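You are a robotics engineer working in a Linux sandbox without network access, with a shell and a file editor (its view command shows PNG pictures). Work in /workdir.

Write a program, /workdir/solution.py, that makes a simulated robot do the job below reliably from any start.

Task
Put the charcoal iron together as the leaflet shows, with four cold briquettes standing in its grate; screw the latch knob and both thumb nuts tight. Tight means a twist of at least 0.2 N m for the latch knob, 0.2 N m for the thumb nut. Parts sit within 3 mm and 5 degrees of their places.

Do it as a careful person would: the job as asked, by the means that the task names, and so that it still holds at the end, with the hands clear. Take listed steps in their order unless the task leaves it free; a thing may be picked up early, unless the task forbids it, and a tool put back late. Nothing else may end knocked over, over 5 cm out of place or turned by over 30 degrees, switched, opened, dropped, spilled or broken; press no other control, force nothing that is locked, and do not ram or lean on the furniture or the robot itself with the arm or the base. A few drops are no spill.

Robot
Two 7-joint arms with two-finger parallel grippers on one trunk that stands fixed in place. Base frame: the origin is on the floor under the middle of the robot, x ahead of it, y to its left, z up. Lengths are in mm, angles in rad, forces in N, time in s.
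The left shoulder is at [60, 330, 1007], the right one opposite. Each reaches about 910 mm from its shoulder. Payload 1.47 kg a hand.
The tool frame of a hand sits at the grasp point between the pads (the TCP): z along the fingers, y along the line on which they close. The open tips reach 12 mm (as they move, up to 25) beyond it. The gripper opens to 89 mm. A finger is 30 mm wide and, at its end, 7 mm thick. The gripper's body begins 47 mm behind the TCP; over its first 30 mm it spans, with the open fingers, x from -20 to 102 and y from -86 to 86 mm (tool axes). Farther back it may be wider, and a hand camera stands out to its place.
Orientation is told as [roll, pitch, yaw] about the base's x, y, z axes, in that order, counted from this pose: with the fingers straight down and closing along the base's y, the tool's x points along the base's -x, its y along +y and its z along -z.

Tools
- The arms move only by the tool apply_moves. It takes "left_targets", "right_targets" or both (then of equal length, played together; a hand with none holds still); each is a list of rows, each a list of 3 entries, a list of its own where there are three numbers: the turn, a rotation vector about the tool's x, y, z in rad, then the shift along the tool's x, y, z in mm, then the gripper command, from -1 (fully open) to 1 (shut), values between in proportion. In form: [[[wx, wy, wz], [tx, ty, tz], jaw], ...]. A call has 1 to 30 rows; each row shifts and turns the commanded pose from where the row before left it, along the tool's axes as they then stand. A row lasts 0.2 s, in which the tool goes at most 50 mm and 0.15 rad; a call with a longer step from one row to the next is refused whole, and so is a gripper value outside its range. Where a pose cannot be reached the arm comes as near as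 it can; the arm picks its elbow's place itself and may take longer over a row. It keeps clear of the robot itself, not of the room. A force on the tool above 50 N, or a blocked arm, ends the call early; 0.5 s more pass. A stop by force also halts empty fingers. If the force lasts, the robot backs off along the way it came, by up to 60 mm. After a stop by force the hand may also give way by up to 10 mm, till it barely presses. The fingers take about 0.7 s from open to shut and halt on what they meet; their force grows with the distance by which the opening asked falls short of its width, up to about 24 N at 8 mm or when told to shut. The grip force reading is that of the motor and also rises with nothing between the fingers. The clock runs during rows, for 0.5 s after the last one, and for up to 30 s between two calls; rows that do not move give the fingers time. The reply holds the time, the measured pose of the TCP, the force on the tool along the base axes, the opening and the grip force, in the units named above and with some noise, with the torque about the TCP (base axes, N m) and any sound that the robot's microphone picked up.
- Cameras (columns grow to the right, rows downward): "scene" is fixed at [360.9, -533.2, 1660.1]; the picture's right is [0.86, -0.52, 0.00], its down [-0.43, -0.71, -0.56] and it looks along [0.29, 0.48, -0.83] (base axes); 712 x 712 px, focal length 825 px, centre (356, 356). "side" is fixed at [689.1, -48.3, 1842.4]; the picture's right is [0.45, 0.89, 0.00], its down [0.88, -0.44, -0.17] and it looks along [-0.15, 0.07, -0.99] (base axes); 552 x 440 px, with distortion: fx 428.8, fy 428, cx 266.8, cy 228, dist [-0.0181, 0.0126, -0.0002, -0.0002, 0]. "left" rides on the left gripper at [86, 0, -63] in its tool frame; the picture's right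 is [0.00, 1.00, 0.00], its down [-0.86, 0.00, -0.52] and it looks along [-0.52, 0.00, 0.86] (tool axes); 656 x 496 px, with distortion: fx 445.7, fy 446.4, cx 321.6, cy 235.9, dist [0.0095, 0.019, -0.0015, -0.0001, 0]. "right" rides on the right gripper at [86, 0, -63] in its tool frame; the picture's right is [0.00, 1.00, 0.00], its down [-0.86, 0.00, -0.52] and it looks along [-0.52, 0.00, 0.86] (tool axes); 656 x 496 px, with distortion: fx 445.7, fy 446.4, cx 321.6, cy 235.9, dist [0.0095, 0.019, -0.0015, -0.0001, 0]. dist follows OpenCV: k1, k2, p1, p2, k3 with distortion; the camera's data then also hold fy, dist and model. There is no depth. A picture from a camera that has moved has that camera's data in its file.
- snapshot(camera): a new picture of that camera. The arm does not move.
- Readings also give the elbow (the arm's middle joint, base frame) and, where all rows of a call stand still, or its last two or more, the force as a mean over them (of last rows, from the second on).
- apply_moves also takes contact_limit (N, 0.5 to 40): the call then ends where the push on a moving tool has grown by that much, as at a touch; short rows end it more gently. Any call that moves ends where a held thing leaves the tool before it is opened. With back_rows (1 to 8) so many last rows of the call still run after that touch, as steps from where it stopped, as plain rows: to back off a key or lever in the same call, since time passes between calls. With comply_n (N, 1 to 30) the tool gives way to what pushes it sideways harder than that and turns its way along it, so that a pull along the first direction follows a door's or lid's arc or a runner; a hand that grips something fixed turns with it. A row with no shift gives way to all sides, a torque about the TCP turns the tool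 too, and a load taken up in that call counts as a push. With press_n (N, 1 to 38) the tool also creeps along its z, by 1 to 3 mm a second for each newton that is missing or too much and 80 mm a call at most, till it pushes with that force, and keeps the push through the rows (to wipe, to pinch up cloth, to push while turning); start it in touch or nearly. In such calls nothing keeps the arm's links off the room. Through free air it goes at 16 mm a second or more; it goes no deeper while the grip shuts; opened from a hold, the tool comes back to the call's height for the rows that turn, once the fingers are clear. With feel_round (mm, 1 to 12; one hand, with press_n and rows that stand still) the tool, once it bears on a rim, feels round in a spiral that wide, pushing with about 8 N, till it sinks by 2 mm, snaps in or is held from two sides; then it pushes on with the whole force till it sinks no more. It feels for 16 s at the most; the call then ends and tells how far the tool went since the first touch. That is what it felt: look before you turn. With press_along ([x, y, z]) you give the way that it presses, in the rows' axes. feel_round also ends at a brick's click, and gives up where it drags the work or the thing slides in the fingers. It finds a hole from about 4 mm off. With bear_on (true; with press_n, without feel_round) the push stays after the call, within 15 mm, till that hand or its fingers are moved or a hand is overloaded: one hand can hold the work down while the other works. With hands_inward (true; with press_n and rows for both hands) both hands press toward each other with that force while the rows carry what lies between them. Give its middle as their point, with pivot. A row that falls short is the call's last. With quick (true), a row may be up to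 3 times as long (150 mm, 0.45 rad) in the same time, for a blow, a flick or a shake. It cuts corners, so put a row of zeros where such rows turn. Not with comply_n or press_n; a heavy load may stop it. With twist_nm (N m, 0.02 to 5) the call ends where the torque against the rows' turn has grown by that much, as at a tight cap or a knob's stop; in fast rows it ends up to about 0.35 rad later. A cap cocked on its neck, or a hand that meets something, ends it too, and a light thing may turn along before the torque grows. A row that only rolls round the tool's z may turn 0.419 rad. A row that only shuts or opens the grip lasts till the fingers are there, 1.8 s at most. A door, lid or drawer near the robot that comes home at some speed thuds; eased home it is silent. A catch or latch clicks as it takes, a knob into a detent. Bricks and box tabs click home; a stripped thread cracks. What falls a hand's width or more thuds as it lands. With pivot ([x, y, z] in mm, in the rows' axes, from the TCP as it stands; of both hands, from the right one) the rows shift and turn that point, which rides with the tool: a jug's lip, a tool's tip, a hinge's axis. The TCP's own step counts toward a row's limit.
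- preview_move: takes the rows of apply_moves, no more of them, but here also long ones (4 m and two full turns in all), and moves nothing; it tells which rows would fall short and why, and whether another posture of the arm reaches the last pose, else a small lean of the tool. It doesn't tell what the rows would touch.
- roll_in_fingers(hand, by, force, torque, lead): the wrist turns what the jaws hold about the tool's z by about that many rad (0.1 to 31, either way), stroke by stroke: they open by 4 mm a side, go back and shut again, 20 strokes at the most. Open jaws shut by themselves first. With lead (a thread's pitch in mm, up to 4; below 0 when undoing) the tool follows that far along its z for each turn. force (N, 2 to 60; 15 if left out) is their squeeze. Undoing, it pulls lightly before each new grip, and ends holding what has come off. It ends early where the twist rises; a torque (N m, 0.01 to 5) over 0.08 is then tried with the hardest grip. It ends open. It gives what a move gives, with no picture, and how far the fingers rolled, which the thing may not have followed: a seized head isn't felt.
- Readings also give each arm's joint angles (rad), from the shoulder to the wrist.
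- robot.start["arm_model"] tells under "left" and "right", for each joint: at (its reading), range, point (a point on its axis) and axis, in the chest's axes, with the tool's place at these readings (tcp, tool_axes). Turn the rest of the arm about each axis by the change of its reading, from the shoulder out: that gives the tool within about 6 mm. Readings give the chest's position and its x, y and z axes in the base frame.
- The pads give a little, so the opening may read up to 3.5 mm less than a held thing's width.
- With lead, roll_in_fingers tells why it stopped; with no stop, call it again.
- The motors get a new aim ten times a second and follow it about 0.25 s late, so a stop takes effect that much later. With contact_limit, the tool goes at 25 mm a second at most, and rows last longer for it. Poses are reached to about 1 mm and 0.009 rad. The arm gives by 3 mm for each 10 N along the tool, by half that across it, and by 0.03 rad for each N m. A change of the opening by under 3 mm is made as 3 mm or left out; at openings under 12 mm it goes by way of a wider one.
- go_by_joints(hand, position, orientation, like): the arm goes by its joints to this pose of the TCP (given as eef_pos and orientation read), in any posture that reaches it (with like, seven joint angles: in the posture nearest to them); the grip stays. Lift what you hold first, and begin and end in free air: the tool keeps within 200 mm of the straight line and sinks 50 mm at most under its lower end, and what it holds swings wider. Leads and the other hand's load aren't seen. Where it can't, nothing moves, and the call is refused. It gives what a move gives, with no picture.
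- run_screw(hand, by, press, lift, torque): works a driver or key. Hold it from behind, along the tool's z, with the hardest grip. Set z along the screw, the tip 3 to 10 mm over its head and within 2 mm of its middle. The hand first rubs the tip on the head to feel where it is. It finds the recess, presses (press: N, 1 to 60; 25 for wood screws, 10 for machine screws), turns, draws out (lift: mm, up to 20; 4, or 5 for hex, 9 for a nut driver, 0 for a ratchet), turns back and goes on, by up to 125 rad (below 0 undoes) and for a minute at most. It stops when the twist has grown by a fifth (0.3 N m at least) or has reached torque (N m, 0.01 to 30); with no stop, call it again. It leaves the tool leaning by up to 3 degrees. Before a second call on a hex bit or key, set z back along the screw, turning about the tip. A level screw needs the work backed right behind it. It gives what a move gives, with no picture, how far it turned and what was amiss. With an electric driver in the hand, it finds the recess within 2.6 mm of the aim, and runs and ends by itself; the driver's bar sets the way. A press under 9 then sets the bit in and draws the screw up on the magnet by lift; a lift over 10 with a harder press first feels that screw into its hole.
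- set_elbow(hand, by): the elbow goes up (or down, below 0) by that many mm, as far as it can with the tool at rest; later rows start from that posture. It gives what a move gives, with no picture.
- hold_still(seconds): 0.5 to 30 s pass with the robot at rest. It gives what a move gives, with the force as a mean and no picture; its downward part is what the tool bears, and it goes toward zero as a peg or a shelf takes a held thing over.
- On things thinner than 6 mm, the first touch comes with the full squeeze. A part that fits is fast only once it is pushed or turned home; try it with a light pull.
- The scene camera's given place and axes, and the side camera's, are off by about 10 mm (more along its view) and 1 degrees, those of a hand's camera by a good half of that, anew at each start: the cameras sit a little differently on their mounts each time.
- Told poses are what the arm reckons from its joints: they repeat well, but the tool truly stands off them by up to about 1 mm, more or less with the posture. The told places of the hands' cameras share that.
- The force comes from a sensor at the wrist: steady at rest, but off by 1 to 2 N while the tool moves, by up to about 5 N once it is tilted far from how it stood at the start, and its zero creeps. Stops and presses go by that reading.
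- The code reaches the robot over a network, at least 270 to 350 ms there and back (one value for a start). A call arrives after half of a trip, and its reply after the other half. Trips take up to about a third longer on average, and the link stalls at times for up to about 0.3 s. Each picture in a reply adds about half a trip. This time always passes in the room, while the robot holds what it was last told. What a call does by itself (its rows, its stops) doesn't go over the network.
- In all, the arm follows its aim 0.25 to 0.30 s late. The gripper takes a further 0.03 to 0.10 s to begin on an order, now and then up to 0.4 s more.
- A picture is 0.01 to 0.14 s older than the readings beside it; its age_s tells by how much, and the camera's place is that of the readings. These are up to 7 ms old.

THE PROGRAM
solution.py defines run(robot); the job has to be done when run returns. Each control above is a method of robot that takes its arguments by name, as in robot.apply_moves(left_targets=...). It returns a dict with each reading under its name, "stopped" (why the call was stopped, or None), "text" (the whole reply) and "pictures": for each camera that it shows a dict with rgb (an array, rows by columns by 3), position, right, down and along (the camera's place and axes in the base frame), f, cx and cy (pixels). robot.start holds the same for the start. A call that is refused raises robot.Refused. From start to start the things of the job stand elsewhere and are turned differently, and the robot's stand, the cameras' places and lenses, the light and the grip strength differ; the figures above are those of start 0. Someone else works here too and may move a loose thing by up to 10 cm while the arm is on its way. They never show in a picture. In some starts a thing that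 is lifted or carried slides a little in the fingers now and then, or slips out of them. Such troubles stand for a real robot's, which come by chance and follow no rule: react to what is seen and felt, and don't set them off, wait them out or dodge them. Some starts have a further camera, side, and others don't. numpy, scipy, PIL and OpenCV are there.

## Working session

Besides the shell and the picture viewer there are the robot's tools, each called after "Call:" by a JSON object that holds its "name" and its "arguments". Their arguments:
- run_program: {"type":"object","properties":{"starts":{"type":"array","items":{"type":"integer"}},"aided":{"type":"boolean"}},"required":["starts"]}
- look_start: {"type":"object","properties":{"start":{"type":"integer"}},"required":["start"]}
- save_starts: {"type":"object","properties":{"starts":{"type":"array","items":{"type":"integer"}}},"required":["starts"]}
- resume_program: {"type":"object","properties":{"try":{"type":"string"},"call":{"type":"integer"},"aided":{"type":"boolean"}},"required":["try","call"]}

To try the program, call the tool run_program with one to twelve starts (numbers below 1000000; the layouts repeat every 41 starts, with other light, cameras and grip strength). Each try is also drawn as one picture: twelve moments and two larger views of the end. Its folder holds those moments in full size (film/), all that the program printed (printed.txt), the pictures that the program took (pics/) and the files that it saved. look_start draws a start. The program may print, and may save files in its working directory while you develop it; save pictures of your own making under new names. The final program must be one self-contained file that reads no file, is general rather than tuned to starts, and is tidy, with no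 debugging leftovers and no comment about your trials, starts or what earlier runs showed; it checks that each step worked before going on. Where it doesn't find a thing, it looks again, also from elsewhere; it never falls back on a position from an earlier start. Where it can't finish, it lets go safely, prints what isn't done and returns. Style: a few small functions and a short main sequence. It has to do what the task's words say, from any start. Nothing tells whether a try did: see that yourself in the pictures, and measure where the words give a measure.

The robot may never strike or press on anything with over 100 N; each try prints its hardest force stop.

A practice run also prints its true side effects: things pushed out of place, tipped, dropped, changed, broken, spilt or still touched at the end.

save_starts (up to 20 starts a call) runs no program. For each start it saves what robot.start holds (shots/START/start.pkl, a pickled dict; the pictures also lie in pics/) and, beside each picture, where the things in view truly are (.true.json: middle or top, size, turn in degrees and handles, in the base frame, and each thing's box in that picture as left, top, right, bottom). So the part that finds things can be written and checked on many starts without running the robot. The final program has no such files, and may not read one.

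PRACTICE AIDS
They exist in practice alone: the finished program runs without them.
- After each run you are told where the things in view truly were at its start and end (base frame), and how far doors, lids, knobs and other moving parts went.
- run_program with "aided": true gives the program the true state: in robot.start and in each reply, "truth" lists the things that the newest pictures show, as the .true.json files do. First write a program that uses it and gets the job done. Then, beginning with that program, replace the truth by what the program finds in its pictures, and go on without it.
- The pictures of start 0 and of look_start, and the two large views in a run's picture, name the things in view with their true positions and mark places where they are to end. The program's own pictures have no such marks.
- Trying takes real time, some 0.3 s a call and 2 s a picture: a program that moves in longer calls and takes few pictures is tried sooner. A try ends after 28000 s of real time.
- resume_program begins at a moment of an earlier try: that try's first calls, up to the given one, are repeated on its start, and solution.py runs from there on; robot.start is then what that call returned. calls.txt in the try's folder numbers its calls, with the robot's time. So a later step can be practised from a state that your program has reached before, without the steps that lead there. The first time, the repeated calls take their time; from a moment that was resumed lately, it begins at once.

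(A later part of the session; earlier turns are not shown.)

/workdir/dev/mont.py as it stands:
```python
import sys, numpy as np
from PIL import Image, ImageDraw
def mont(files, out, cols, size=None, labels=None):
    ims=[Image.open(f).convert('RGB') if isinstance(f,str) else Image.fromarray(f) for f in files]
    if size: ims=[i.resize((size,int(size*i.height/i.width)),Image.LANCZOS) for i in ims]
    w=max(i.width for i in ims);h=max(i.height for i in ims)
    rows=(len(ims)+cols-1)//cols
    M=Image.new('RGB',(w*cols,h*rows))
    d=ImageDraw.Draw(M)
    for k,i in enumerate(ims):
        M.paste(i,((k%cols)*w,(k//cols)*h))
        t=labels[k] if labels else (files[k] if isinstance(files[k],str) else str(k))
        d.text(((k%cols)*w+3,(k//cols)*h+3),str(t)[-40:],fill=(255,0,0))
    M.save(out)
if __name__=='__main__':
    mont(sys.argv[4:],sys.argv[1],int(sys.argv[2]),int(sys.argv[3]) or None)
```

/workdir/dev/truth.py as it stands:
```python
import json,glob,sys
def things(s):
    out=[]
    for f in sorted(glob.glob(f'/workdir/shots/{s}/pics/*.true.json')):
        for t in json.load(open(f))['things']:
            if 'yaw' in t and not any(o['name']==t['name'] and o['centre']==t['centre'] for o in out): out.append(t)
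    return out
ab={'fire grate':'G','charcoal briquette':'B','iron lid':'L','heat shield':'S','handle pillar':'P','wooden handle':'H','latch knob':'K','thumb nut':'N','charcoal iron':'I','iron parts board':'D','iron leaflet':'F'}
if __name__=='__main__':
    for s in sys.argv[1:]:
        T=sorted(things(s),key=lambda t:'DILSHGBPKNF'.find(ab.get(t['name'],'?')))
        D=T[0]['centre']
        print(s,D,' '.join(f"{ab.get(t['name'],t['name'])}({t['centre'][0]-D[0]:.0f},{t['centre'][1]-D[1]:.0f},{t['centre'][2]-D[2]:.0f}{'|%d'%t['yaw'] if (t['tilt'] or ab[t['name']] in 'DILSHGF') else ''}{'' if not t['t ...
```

View /workdir/view/m1.png

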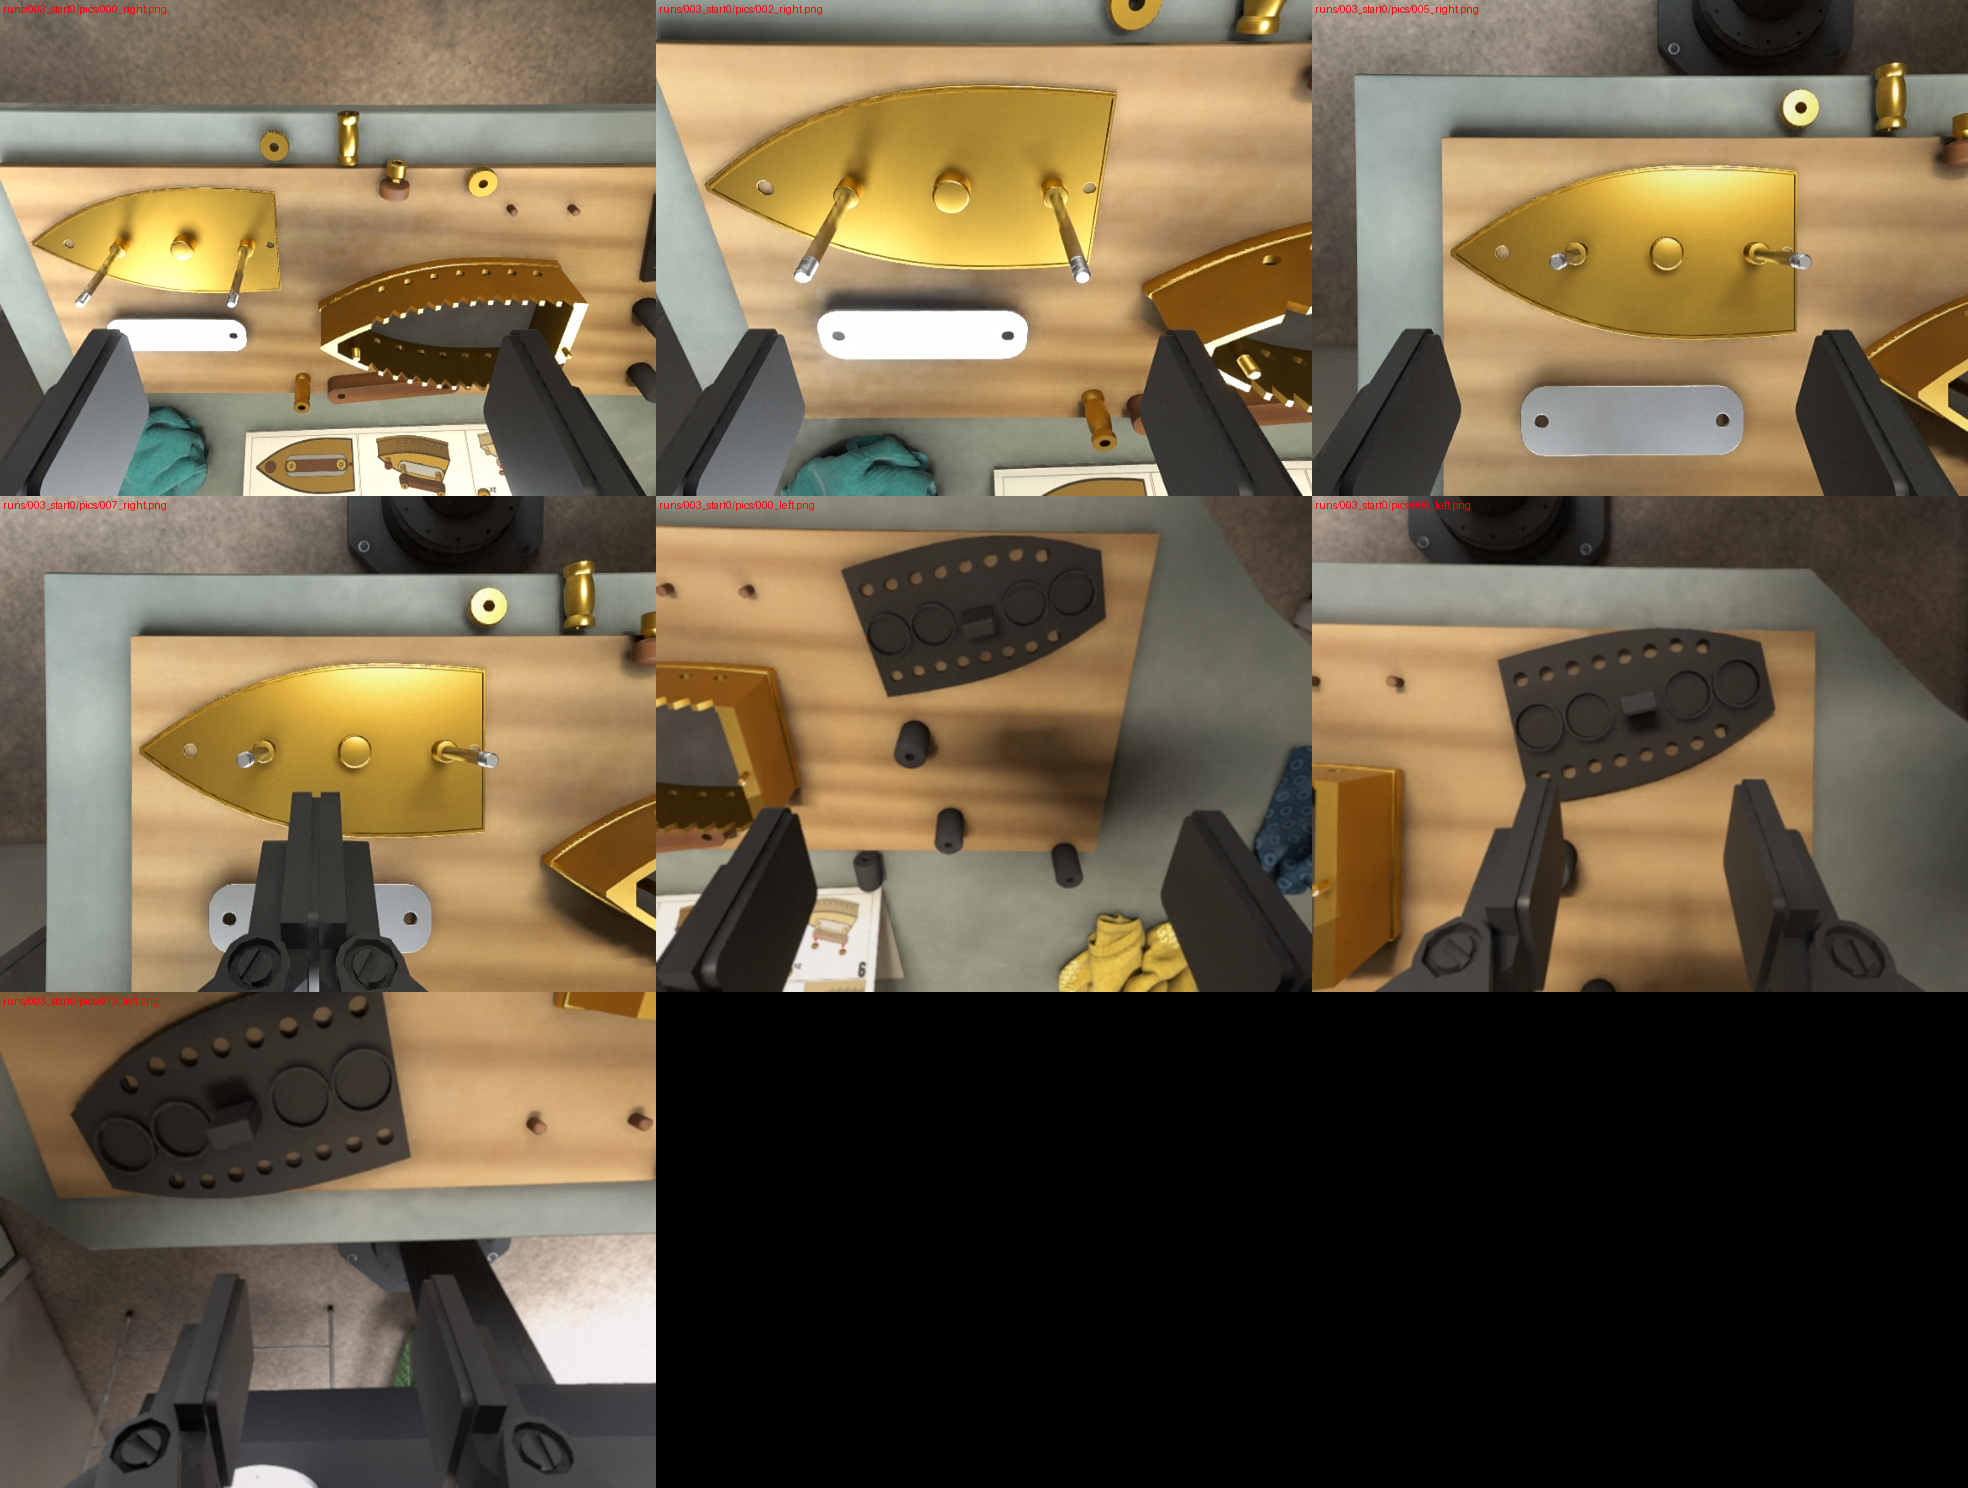

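```bash
cd /workdir
cat > dev/kin.py <<'EOF'
import numpy as np
from scipy.spatial.transform import Rotation as Rot
DOWN=np.diag([-1.,1,-1])
def rv(v): return Rot.from_rotvec(v).as_matrix()
def ori(yaw,tilt=0):
    return Rot.from_euler('z',yaw,degrees=True).as_matrix()@DOWN@Rot.from_euler('y',tilt,degrees=True).as_matrix()
def pose(r,h):
    return Rot.from_euler('xyz',r[h+'_orientation']).as_matrix()@DOWN, np.array(r[h+'_eef_pos'],float)
class Chain:
    def __init__(s,m,chest):
        s.at=np.array(m['at']);s.lo,s.hi=np.array(m['range']).T
        s.pt=np.array(m['point'])+chest;s.ax=np.array(m['axis']);s.ax/=np.linalg.norm(s.ax,axis=1)[:,None]
        s.tcp=np.array(m['tcp'])+chest;s.R=Rot.from_matrix(np.array(m['tool_axes']).T).as_matrix()
    def fk(s,q):
        q=np.atleast_2d(q);n=len(q)
        R=np.tile(np.eye(3),(n,1,1));t=np.zeros((n,3));P=[];A=[]
        for j in range(7):
            P.append(R@s.pt[j]+t);A.append(R@s.ax[j])
            R=R@rv((q[:,j]-s.at[j])[:,None]*s.ax[j]);t=P[-1]-R@s.pt[j]
        return R@s.R,R@s.tcp+t,np.stack(P,1),np.stack(A,1)
    def ik(s,R,p,q0,rest=None,it=40):
        q=np.array(np.atleast_2d(q0),float)
        for i in range(it):
            Rc,pc,P,A=s.fk(q)
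            e=np.c_[(p-pc)/300,Rot.from_matrix(R@Rc.transpose(0,2,1)).as_rotvec()]
            J=np.concatenate([np.cross(A,pc[:,None]-P)/300,A],2).transpose(0,2,1)
            Jp=J.transpose(0,2,1)@np.linalg.inv(J@J.transpose(0,2,1)+1e-3*np.eye(6))
            d=np.zeros_like(q)
            if i<it-8:
                d[:,[2,4]]=-0.2*q[:,[2,4]]
                d+=np.clip(s.lo+.4-q,0,None)-np.clip(q-s.hi+.4,0,None)
            d+=(Jp@(e-(J@d[...,None])[...,0])[...,None])[...,0]
            q=np.clip(q+d/np.maximum(1,np.abs(d).max(1)/.5)[:,None],s.lo+.05,s.hi-.05)
        return q,np.linalg.norm(e,axis=1)*300
EOF
python3 - <<'EOF'
import sys,pickle,time; sys.path.insert(0,'/workdir/dev')
from kin import *
np.set_printoptions(precision=3,suppress=True,linewidth=150)
d=pickle.load(open('/workdir/shots/0/start.pkl','rb'))
for h in ('left','right'):
    c=Chain(d['arm_model'][h],np.array(d['chest position']))
    R,p,P,A=c.fk(np.zeros(7)); print(h,p,R[0],P[0],A[0],sep='\n')
c=Chain(d['arm_model']['right'],np.array(d['chest position']))
R,p,P,A=c.fk([0.037, 0.613, 0.044, 1.141, 0.014, 1.929, -3.061]);print(p,Rot.from_matrix(R[0]@DOWN).as_euler('xyz'))
for x in range(200,800,50):
    t=time.time();q,e=c.ik(ori(180),np.array([x,-330,775]),[0,.3,0,1.5,0,1,0]);print(x,q,e,time.time()-t)
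EOF
```

```text
left
[[ -41.066  330.014 1889.227]]
[[-1.  0. -0.]
 [-0. -1.  0.]
 [-0.  0.  1.]]
[[  60.     330.    1007.   ]
 [  60.     330.    1007.   ]
 [  60.003  330.033 1299.977]
 [ 112.508  330.009 1299.949]
 [  34.979  329.987 1642.395]
 [  34.979  329.987 1642.395]
 [ -41.058  330.021 1739.427]]
[[ 0.  0. -1.]
 [-0.  1.  0.]
 [-0. -0. -1.]
 [-0.  1. -0.]
 [-0. -0. -1.]
 [-0.  1. -0.]
 [ 0. -0. -1.]]
right
[[ -40.944 -330.005 1889.213]]
[[-1.  0.  0.]
 [-0. -1. -0.]
 [ 0. -0.  1.]]
[[  60.    -330.    1007.   ]
 [  60.    -330.    1007.   ]
 [  60.039 -329.998 1299.956]
 [ 112.5   -329.992 1299.981]
 [  35.015 -329.987 1642.466]
 [  35.015 -329.987 1642.466]
 [ -40.987 -330.04  1739.511]]
[[ 0.  0.  1.]
 [ 0.  1.  0.]
 [ 0. -0.  1.]
 [-0.  1. -0.]
 [ 0. -0.  1.]
 [-0.  1.  0.]
 [ 0. -0.  1.]]
[[ 558.742 -289.287  979.94 ]] [-0.003  0.542 -0.   ]
200 [[ 0.    -1.975  0.001  3.109  0.001  1.722 -0.   ]] [185.91] 0.010118246078491211
250 [[-0.    -0.674  0.     3.109  0.     0.583 -0.   ]] [82.211] 0.009482383728027344
300 [[-0.    -0.344  0.     3.055  0.     0.431 -0.   ]] [0.] 0.009404659271240234
350 [[ 0.    -0.157 -0.     2.887  0.     0.412 -0.   ]] [0.] 0.009393453598022461
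400 [[-0.    -0.007 -0.     2.717  0.     0.432 -0.   ]] [0.] 0.009412527084350586
450 [[-0.     0.126  0.     2.542  0.     0.474 -0.   ]] [0.] 0.009443044662475586
500 [[-0.     0.251 -0.     2.359 -0.     0.531 -0.   ]] [0.] 0.009479522705078125
550 [[-0.     0.376 -0.     2.164 -0.     0.601 -0.   ]] [0.] 0.009200811386108398
600 [[ 0.     0.504 -0.     1.953 -0.     0.684 -0.   ]] [0.] 0.009260416030883789
650 [[ 0.     0.643 -0.     1.716 -0.     0.782 -0.   ]] [0.] 0.009258747100830078
700 [[ 0.     0.802 -0.     1.436 -0.     0.903 -0.   ]] [0.] 0.0092010498046875
750 [[ 0.     1.012 -0.     1.058 -0.     1.071 -0.   ]] [0.] 0.009178638458251953
```

```bash
cd /workdir; cat > dev/base.py <<'EOF'
import time,pickle,sys
sys.path.insert(0,'/workdir/dev')
from kin import *
np.set_printoptions(precision=2,suppress=True,linewidth=170)
CAM=np.array([86.6,-.7,-63]);LOOK=np.array([-.517,0,.856])
def rows(R0,p0,R1,p1,jaw,step=45,turn=0.14):
    w=Rot.from_matrix(R0.T@R1).as_rotvec()
    n=int(max(1,np.ceil(np.linalg.norm(w)/turn),np.ceil(np.linalg.norm(p1-p0)/step)))
    out=[];R=R0
    for i in range(n):
        out.append([(w/n).tolist(),(R.T@(p1-p0)/n).tolist(),jaw])
        R=R@rv(w/n)
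    return out
class Bot:
    def __init__(s,robot):
        s.rb=robot;s.r=robot.start;s.jaw={'left':-1,'right':-1};s.pics=[]
        m=robot.start.get('arm_model') or pickle.load(open('/workdir/shots/0/start.pkl','rb'))['arm_model']
        s.ch={h:Chain(m[h],np.array([0,0,1007.])) for h in s.jaw}
    def pose(s,h): return pose(s.r,h)
    def go(s,h,R=None,p=None,jaw=None,step=45,still=0,**k):
        R0,p0=s.pose(h)
        if jaw is not None: s.jaw[h]=jaw
        rr=rows(R0,p0,R0 if R is None else R,p0 if p is None else np.array(p,float),s.jaw[h],step)+[[[0,0,0],[0,0,0],s.jaw[h]]]*still
        for i in range(0,len(rr),30):
            s.r=s.rb.apply_moves(**{h+'_targets':rr[i:i+30]},**k)
            if s.r['stopped']: print('stopped',s.r['stopped']);break
        return s.r
    def solve(s,h,R,p):
        c=s.ch[h];d=p-c.pt[0];az=np.arctan2(d[1],d[0])*c.ax[0][2]
        seeds=[[az,.3,0,1.8,a,b,e] for a,b in((0,1),(1,1),(-1,1),(0,-.5)) for e in(-2,0,2)]
        q,e=c.ik(R,p,seeds,it=50)
        cost=np.abs(q[:,[2,4]]).sum(1)+.05*np.abs(q-s.r[h+'_joint angles']).sum(1)+1e3*(e>1)+1e3*(q[:,3]<.55)
        i=cost.argmin()
        return q[i] if cost[i]<1e3 else None
    def jump(s,h,R,p):
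        q=s.solve(h,R,np.array(p,float))
        if q is None: print('no ik',p);return False
        try: s.r=s.rb.go_by_joints(hand=h,position=list(map(float,p)),orientation=Rot.from_matrix(R@DOWN).as_euler('xyz').tolist(),like=q.tolist())
        except s.rb.Refused as e: print('refused',e);return False
        if s.r['stopped']: print('stopped',s.r['stopped'])
        return True
    def reach(s,h,R,p,safe=1000):
        p=np.array(p,float)
        if s.solve(h,R,p) is None: print('no ik',p);return False
        R0,p0=s.pose(h)
        if p0[2]<safe-5: s.go(h,p=[*p0[:2],safe])
        if not s.jump(h,R,[*p[:2],max(safe,p[2])]): return False
        if p[2]<safe: s.go(h,R,p)
        return True
    def snap(s,h,tag=''):
        r=s.rb.snapshot(camera=h);p=dict(r['pictures'][h]);p['tag']=tag;p['cam']=h;p['truth']=r.get('truth')
        p['read']={k:v for k,v in s.r.items() if k not in('pictures','truth','text','arm_model')}
        s.pics.append(p);return p
    def view(s,h,T,yaw,tilt,d,tag='',low=875):
        R=ori(yaw,tilt);p=np.array(T)-d*R@LOOK-R@CAM
        while min(p[2]-25,(p+R@[102,0,-47])[2])<low: p=p-5*R@LOOK
        if s.reach(h,R,p): return s.snap(h,tag)
    def save(s): pickle.dump(s.pics,open('pics.pkl','wb'))
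    def show(s,h,t=''):
        R,p=s.pose(h);r=s.r
        print(t,'t',r['time'],p,np.array(r[h+'_orientation'])*57.3,'F',r[h+'_ft_force'],'T',r[h+'_torque'],'w',r[h+'_width'],r[h+'_gripper_force'],r['stopped'] or '')
EOF
cat > solution.py <<'EOF'
import sys; sys.path.insert(0,'/workdir/dev')
from base import *
def run(robot):
    b=Bot(robot)
    b.jump('left',ori(0),[350,520,1080])
    for name,T,d,low in (('lid',[535,-295,770],290,870),('iron',[615,2,790],300,860),('small',[440,-80,755],190,790),('handle',[739,-70,760],230,860),('shield',[655,-290,762],220,865)):
        for yaw in (20,110,200,290):
            for tilt in (-20,31,70) if name in('lid','iron') else (0,31):
                if name in('iron','handle') and yaw==200 and tilt<31: continue
                b.view('right',T,yaw,tilt,d,f'{name} {yaw} {tilt}',low)
    b.reach('right',ori(0),[350,-520,1080])
    for name,T,d,low in (('grate',[506,302,765],230,815),('briq',[618,243,772],170,815)):
        for yaw in (20,110,200,290):
            for tilt in (-25,31,70) if name=='grate' else (10,):
                b.view('left',T,yaw,tilt,d,f'{name} {yaw} {tilt}',low)
    b.save()
EOF
```

```text
(no output)
```

Call:
{"name": "run_program", "arguments": {"starts": [0], "aided": true}}

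```text
start 0: the program ran to its end; ended at 312 s after 185 calls; force stops 0; side effects: none; picture: runs/004_start0/film.png
truly, at the start (base frame, mm): fire grate middle [506.0, 302.0, 775.0], turned 103.0 degrees; charcoal briquette middle [618.0, 243.0, 772.0], turned 149.0 degrees; charcoal briquette middle [768.0, 395.0, 772.0], turned 73.0 degrees; charcoal briquette middle [801.0, 179.0, 754.0], turned 92.0 degrees; charcoal briquette middle [720.0, 273.0, 772.0], turned 32.0 degrees; iron lid middle [535.0, -295.0, 801.0], turned -90.0 degrees; heat shield middle [655.0, -290.0, 762.0], turned -90.0 degrees; handle pillar middle [422.0, -98.0, 750.0], turned 92.0 degrees; handle pillar middle [740.0, -146.0, 774.0], turned -37.0 degrees; wooden handle middle [739.0, -33.0, 763.0], turned -82.0 degrees; latch knob middle [457.0, -54.0, 766.0], turned 163.0 degrees; thumb nut middle [429.0, -166.0, 747.0], turned 135.0 degrees; thumb nut middle [460.0, 28.0, 759.0], turned -17.0 degrees; charcoal iron middle [615.0, 2.0, 794.0], turned -90.0 degrees; iron parts board middle [610.0, 0.0, 752.0], turned -90.0 degrees
truly, at the end (base frame, mm): fire grate middle [506.0, 302.0, 775.0], turned 103.0 degrees; charcoal briquette middle [618.0, 243.0, 772.0], turned 149.0 degrees; charcoal briquette middle [768.0, 395.0, 772.0], turned 73.0 degrees; charcoal briquette middle [801.0, 179.0, 754.0], turned 92.0 degrees; charcoal briquette middle [720.0, 273.0, 772.0], turned 32.0 degrees; iron lid middle [535.0, -295.0, 801.0], turned -90.0 degrees; heat shield middle [655.0, -290.0, 762.0], turned -90.0 degrees; handle pillar middle [422.0, -98.0, 750.0], turned 92.0 degrees; handle pillar middle [740.0, -146.0, 774.0], turned -37.0 degrees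; wooden handle middle [739.0, -33.0, 763.0], turned -82.0 degrees; latch knob middle [457.0, -54.0, 766.0], turned 163.0 degrees; thumb nut middle [429.0, -166.0, 747.0], turned 135.0 degrees; thumb nut middle [460.0, 28.0, 759.0], turned -17.0 degrees; charcoal iron middle [615.0, 2.0, 794.0], turned -90.0 degrees; iron parts board middle [610.0, 0.0, 752.0], turned -90.0 degrees; iron leaflet middle [945.0, -15.0, 873.0], turned -86.0 degrees
no ik [ 680.93 -241.14  896.76]
no ik [np.float64(650.6961998008576), np.float64(-253.63495149550565), 1000]
no ik [np.float64(588.8577484625404), np.float64(-440.9262846833822), 1000]
no ik [653.38  16.71 991.4 ]
no ik [763.87  56.93 920.65]
no ik [600.29  40.38 991.4 ]
no ik [560.07 150.87 920.65]
no ik [570.97 125.01 948.68]
no ik [708.4  -80.39 893.88]
no ik [777.53 -55.23 891.4 ]
no ik [ 749.39 -100.6   893.88]
no ik [724.23 -31.47 891.4 ]
no ik [728.61 -39.4  893.88]
no ik [ 753.77 -108.53  891.4 ]
no ik [ 693.53 -275.23  893.4 ]
no ik [613.6  341.91 841.15]
```

```bash
cd /workdir; python3 - <<'EOF'
import pickle,sys; sys.path.insert(0,'dev')
from mont import mont
P=pickle.load(open('runs/004_start0/pics.pkl','rb'))
print(len(P))
mont([p['rgb'] for p in P],'view/m1.png',6,328,[f"{i} {p['tag']}" for i,p in enumerate(P)])
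EOF
```

```text
46
```

View /workdir/view/m1.png

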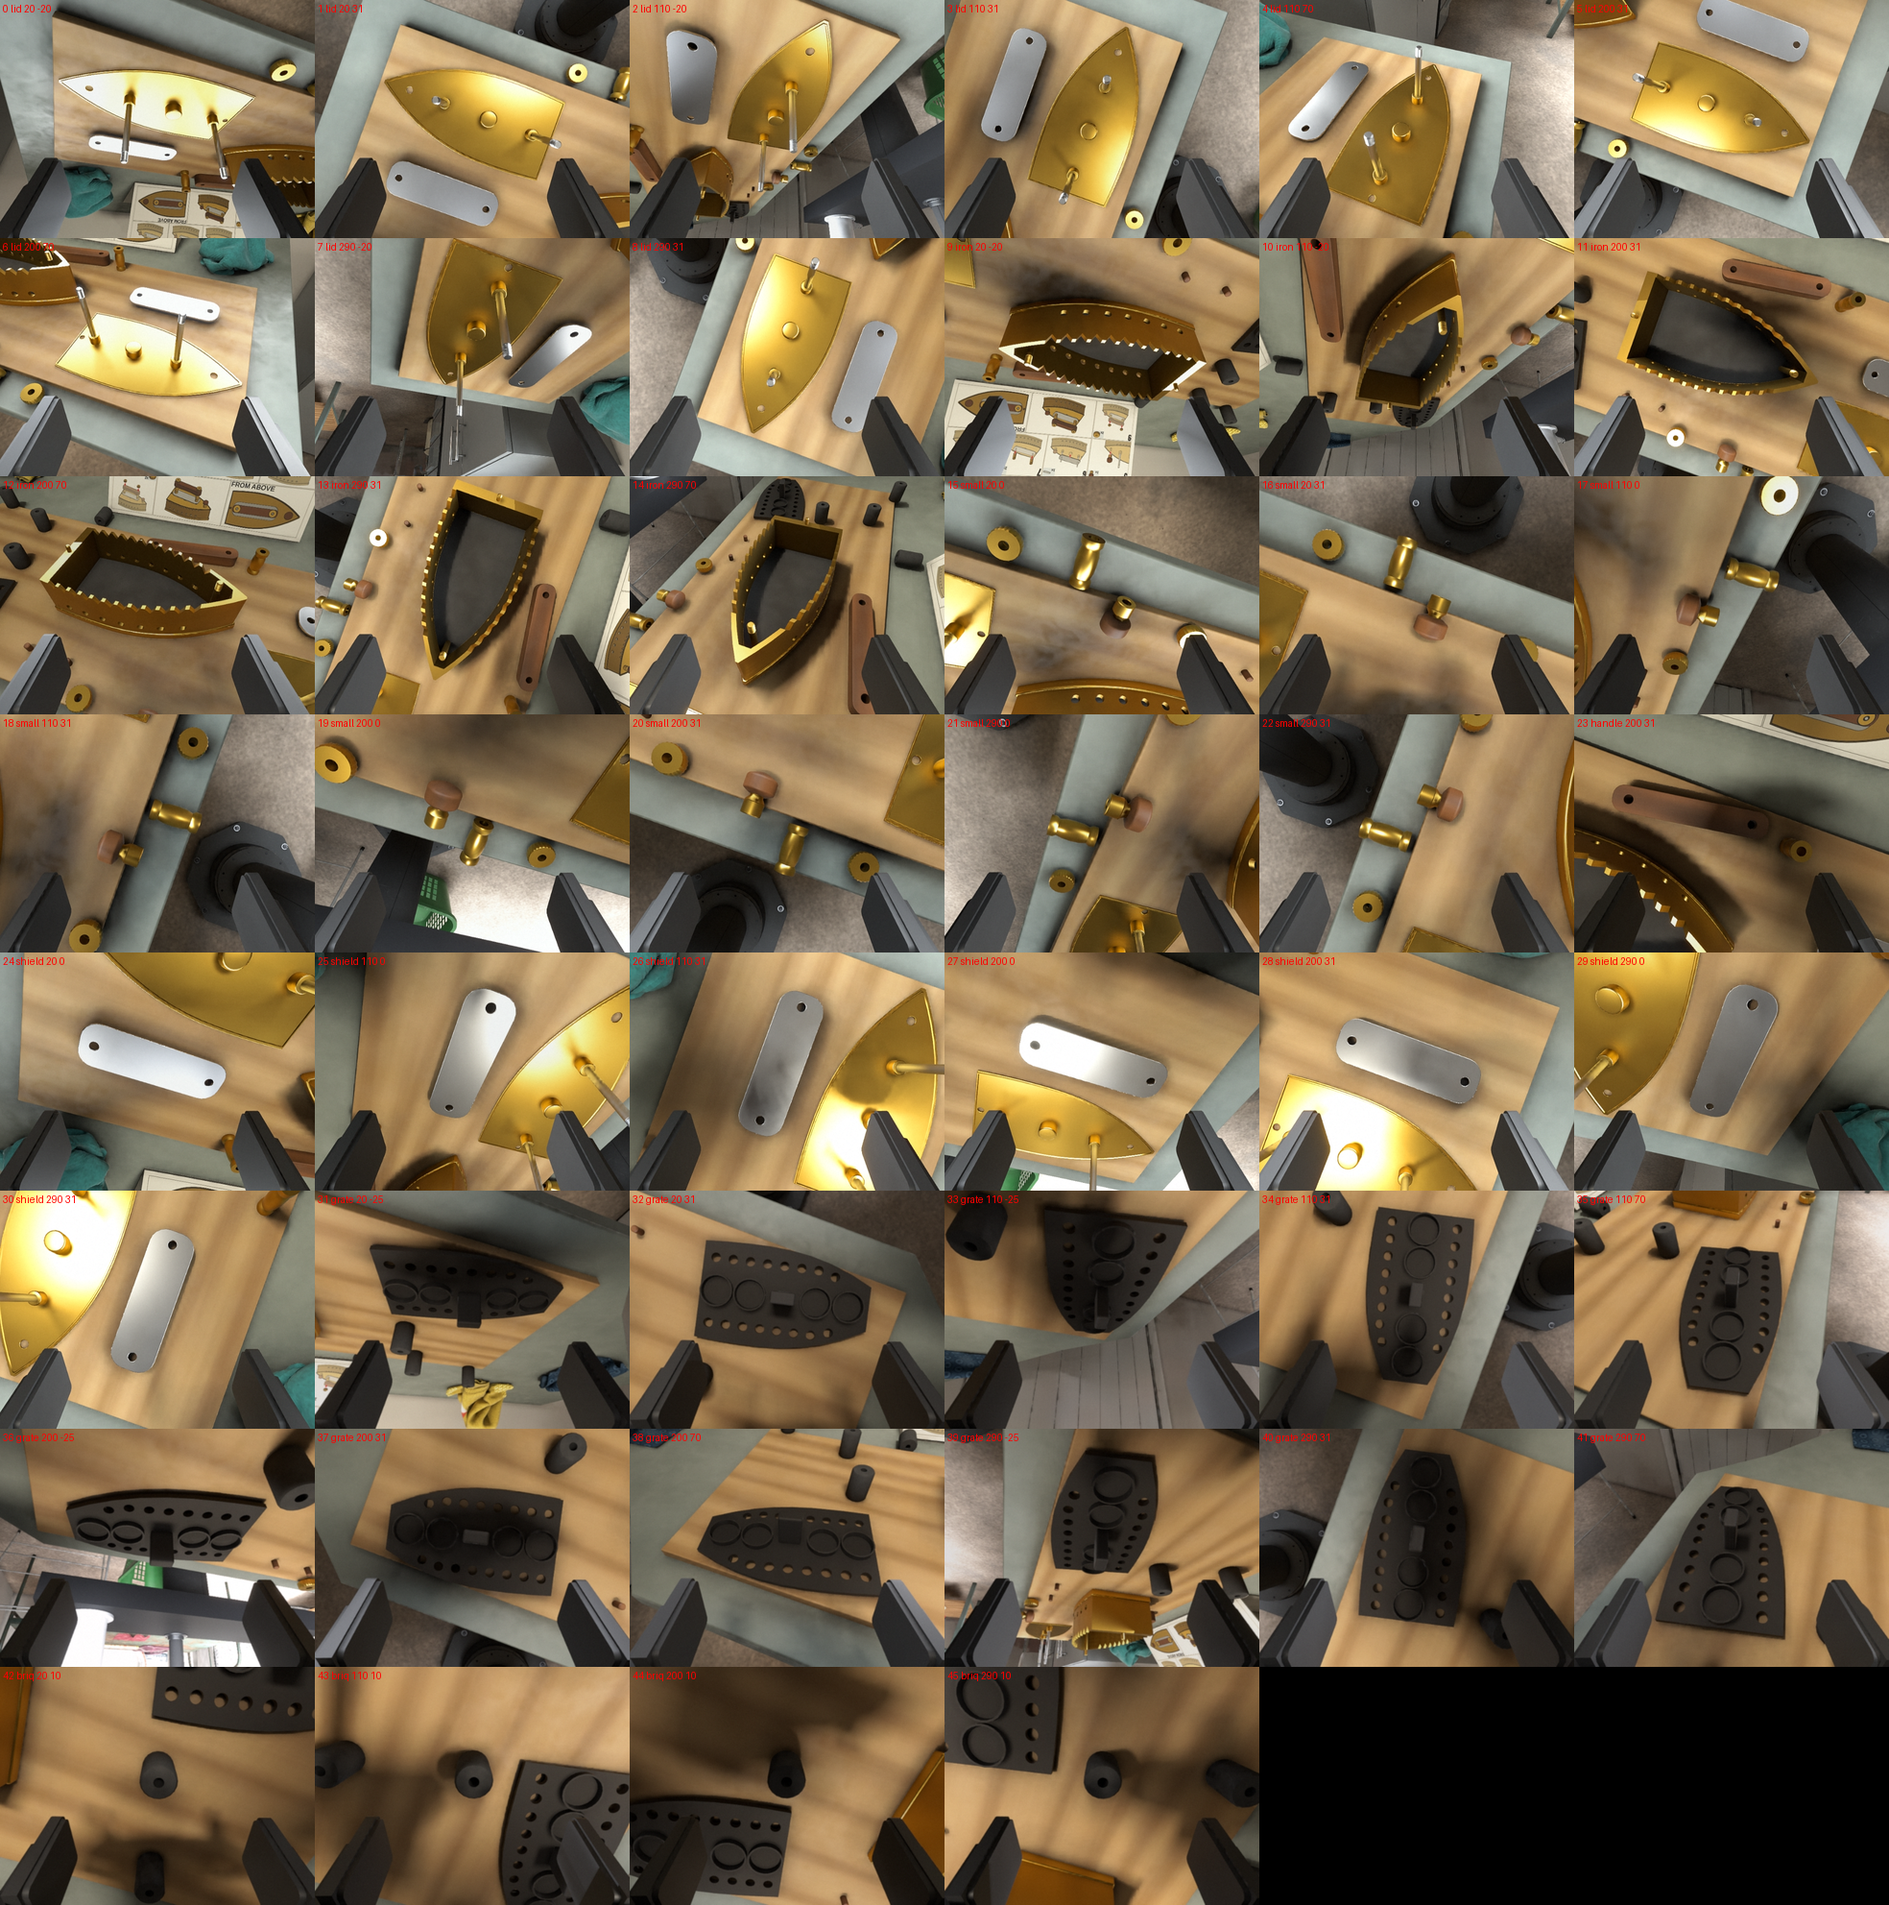

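```bash
cd /workdir; python3 - <<'EOF'
import pickle,sys,cv2,numpy as np; sys.path.insert(0,'dev')
from mont import mont
P=pickle.load(open('runs/004_start0/pics.pkl','rb'))
def crop(i,x,y,w,h,s): 
    a=P[i]['rgb'][y:y+h,x:x+w]; a=(255*(a/255.)**.7).astype(np.uint8)
    return cv2.resize(a,None,fx=s,fy=s,interpolation=cv2.INTER_CUBIC)
mont([crop(11,50,20,480,340,2),crop(12,60,60,480,340,2),crop(9,90,70,480,340,2),crop(14,120,70,480,370,1.85)],'view/m1.png',2)
mont([crop(20,200,100,160,120,4),crop(20,260,220,160,120,4),crop(15,300,200,160,120,4),crop(22,190,110,200,170,2.8),crop(19,0,40,160,120,4),crop(6,130,80,280,220,2.2)],'view/m2.png',3)
EOF
```

```text
(no output)
```

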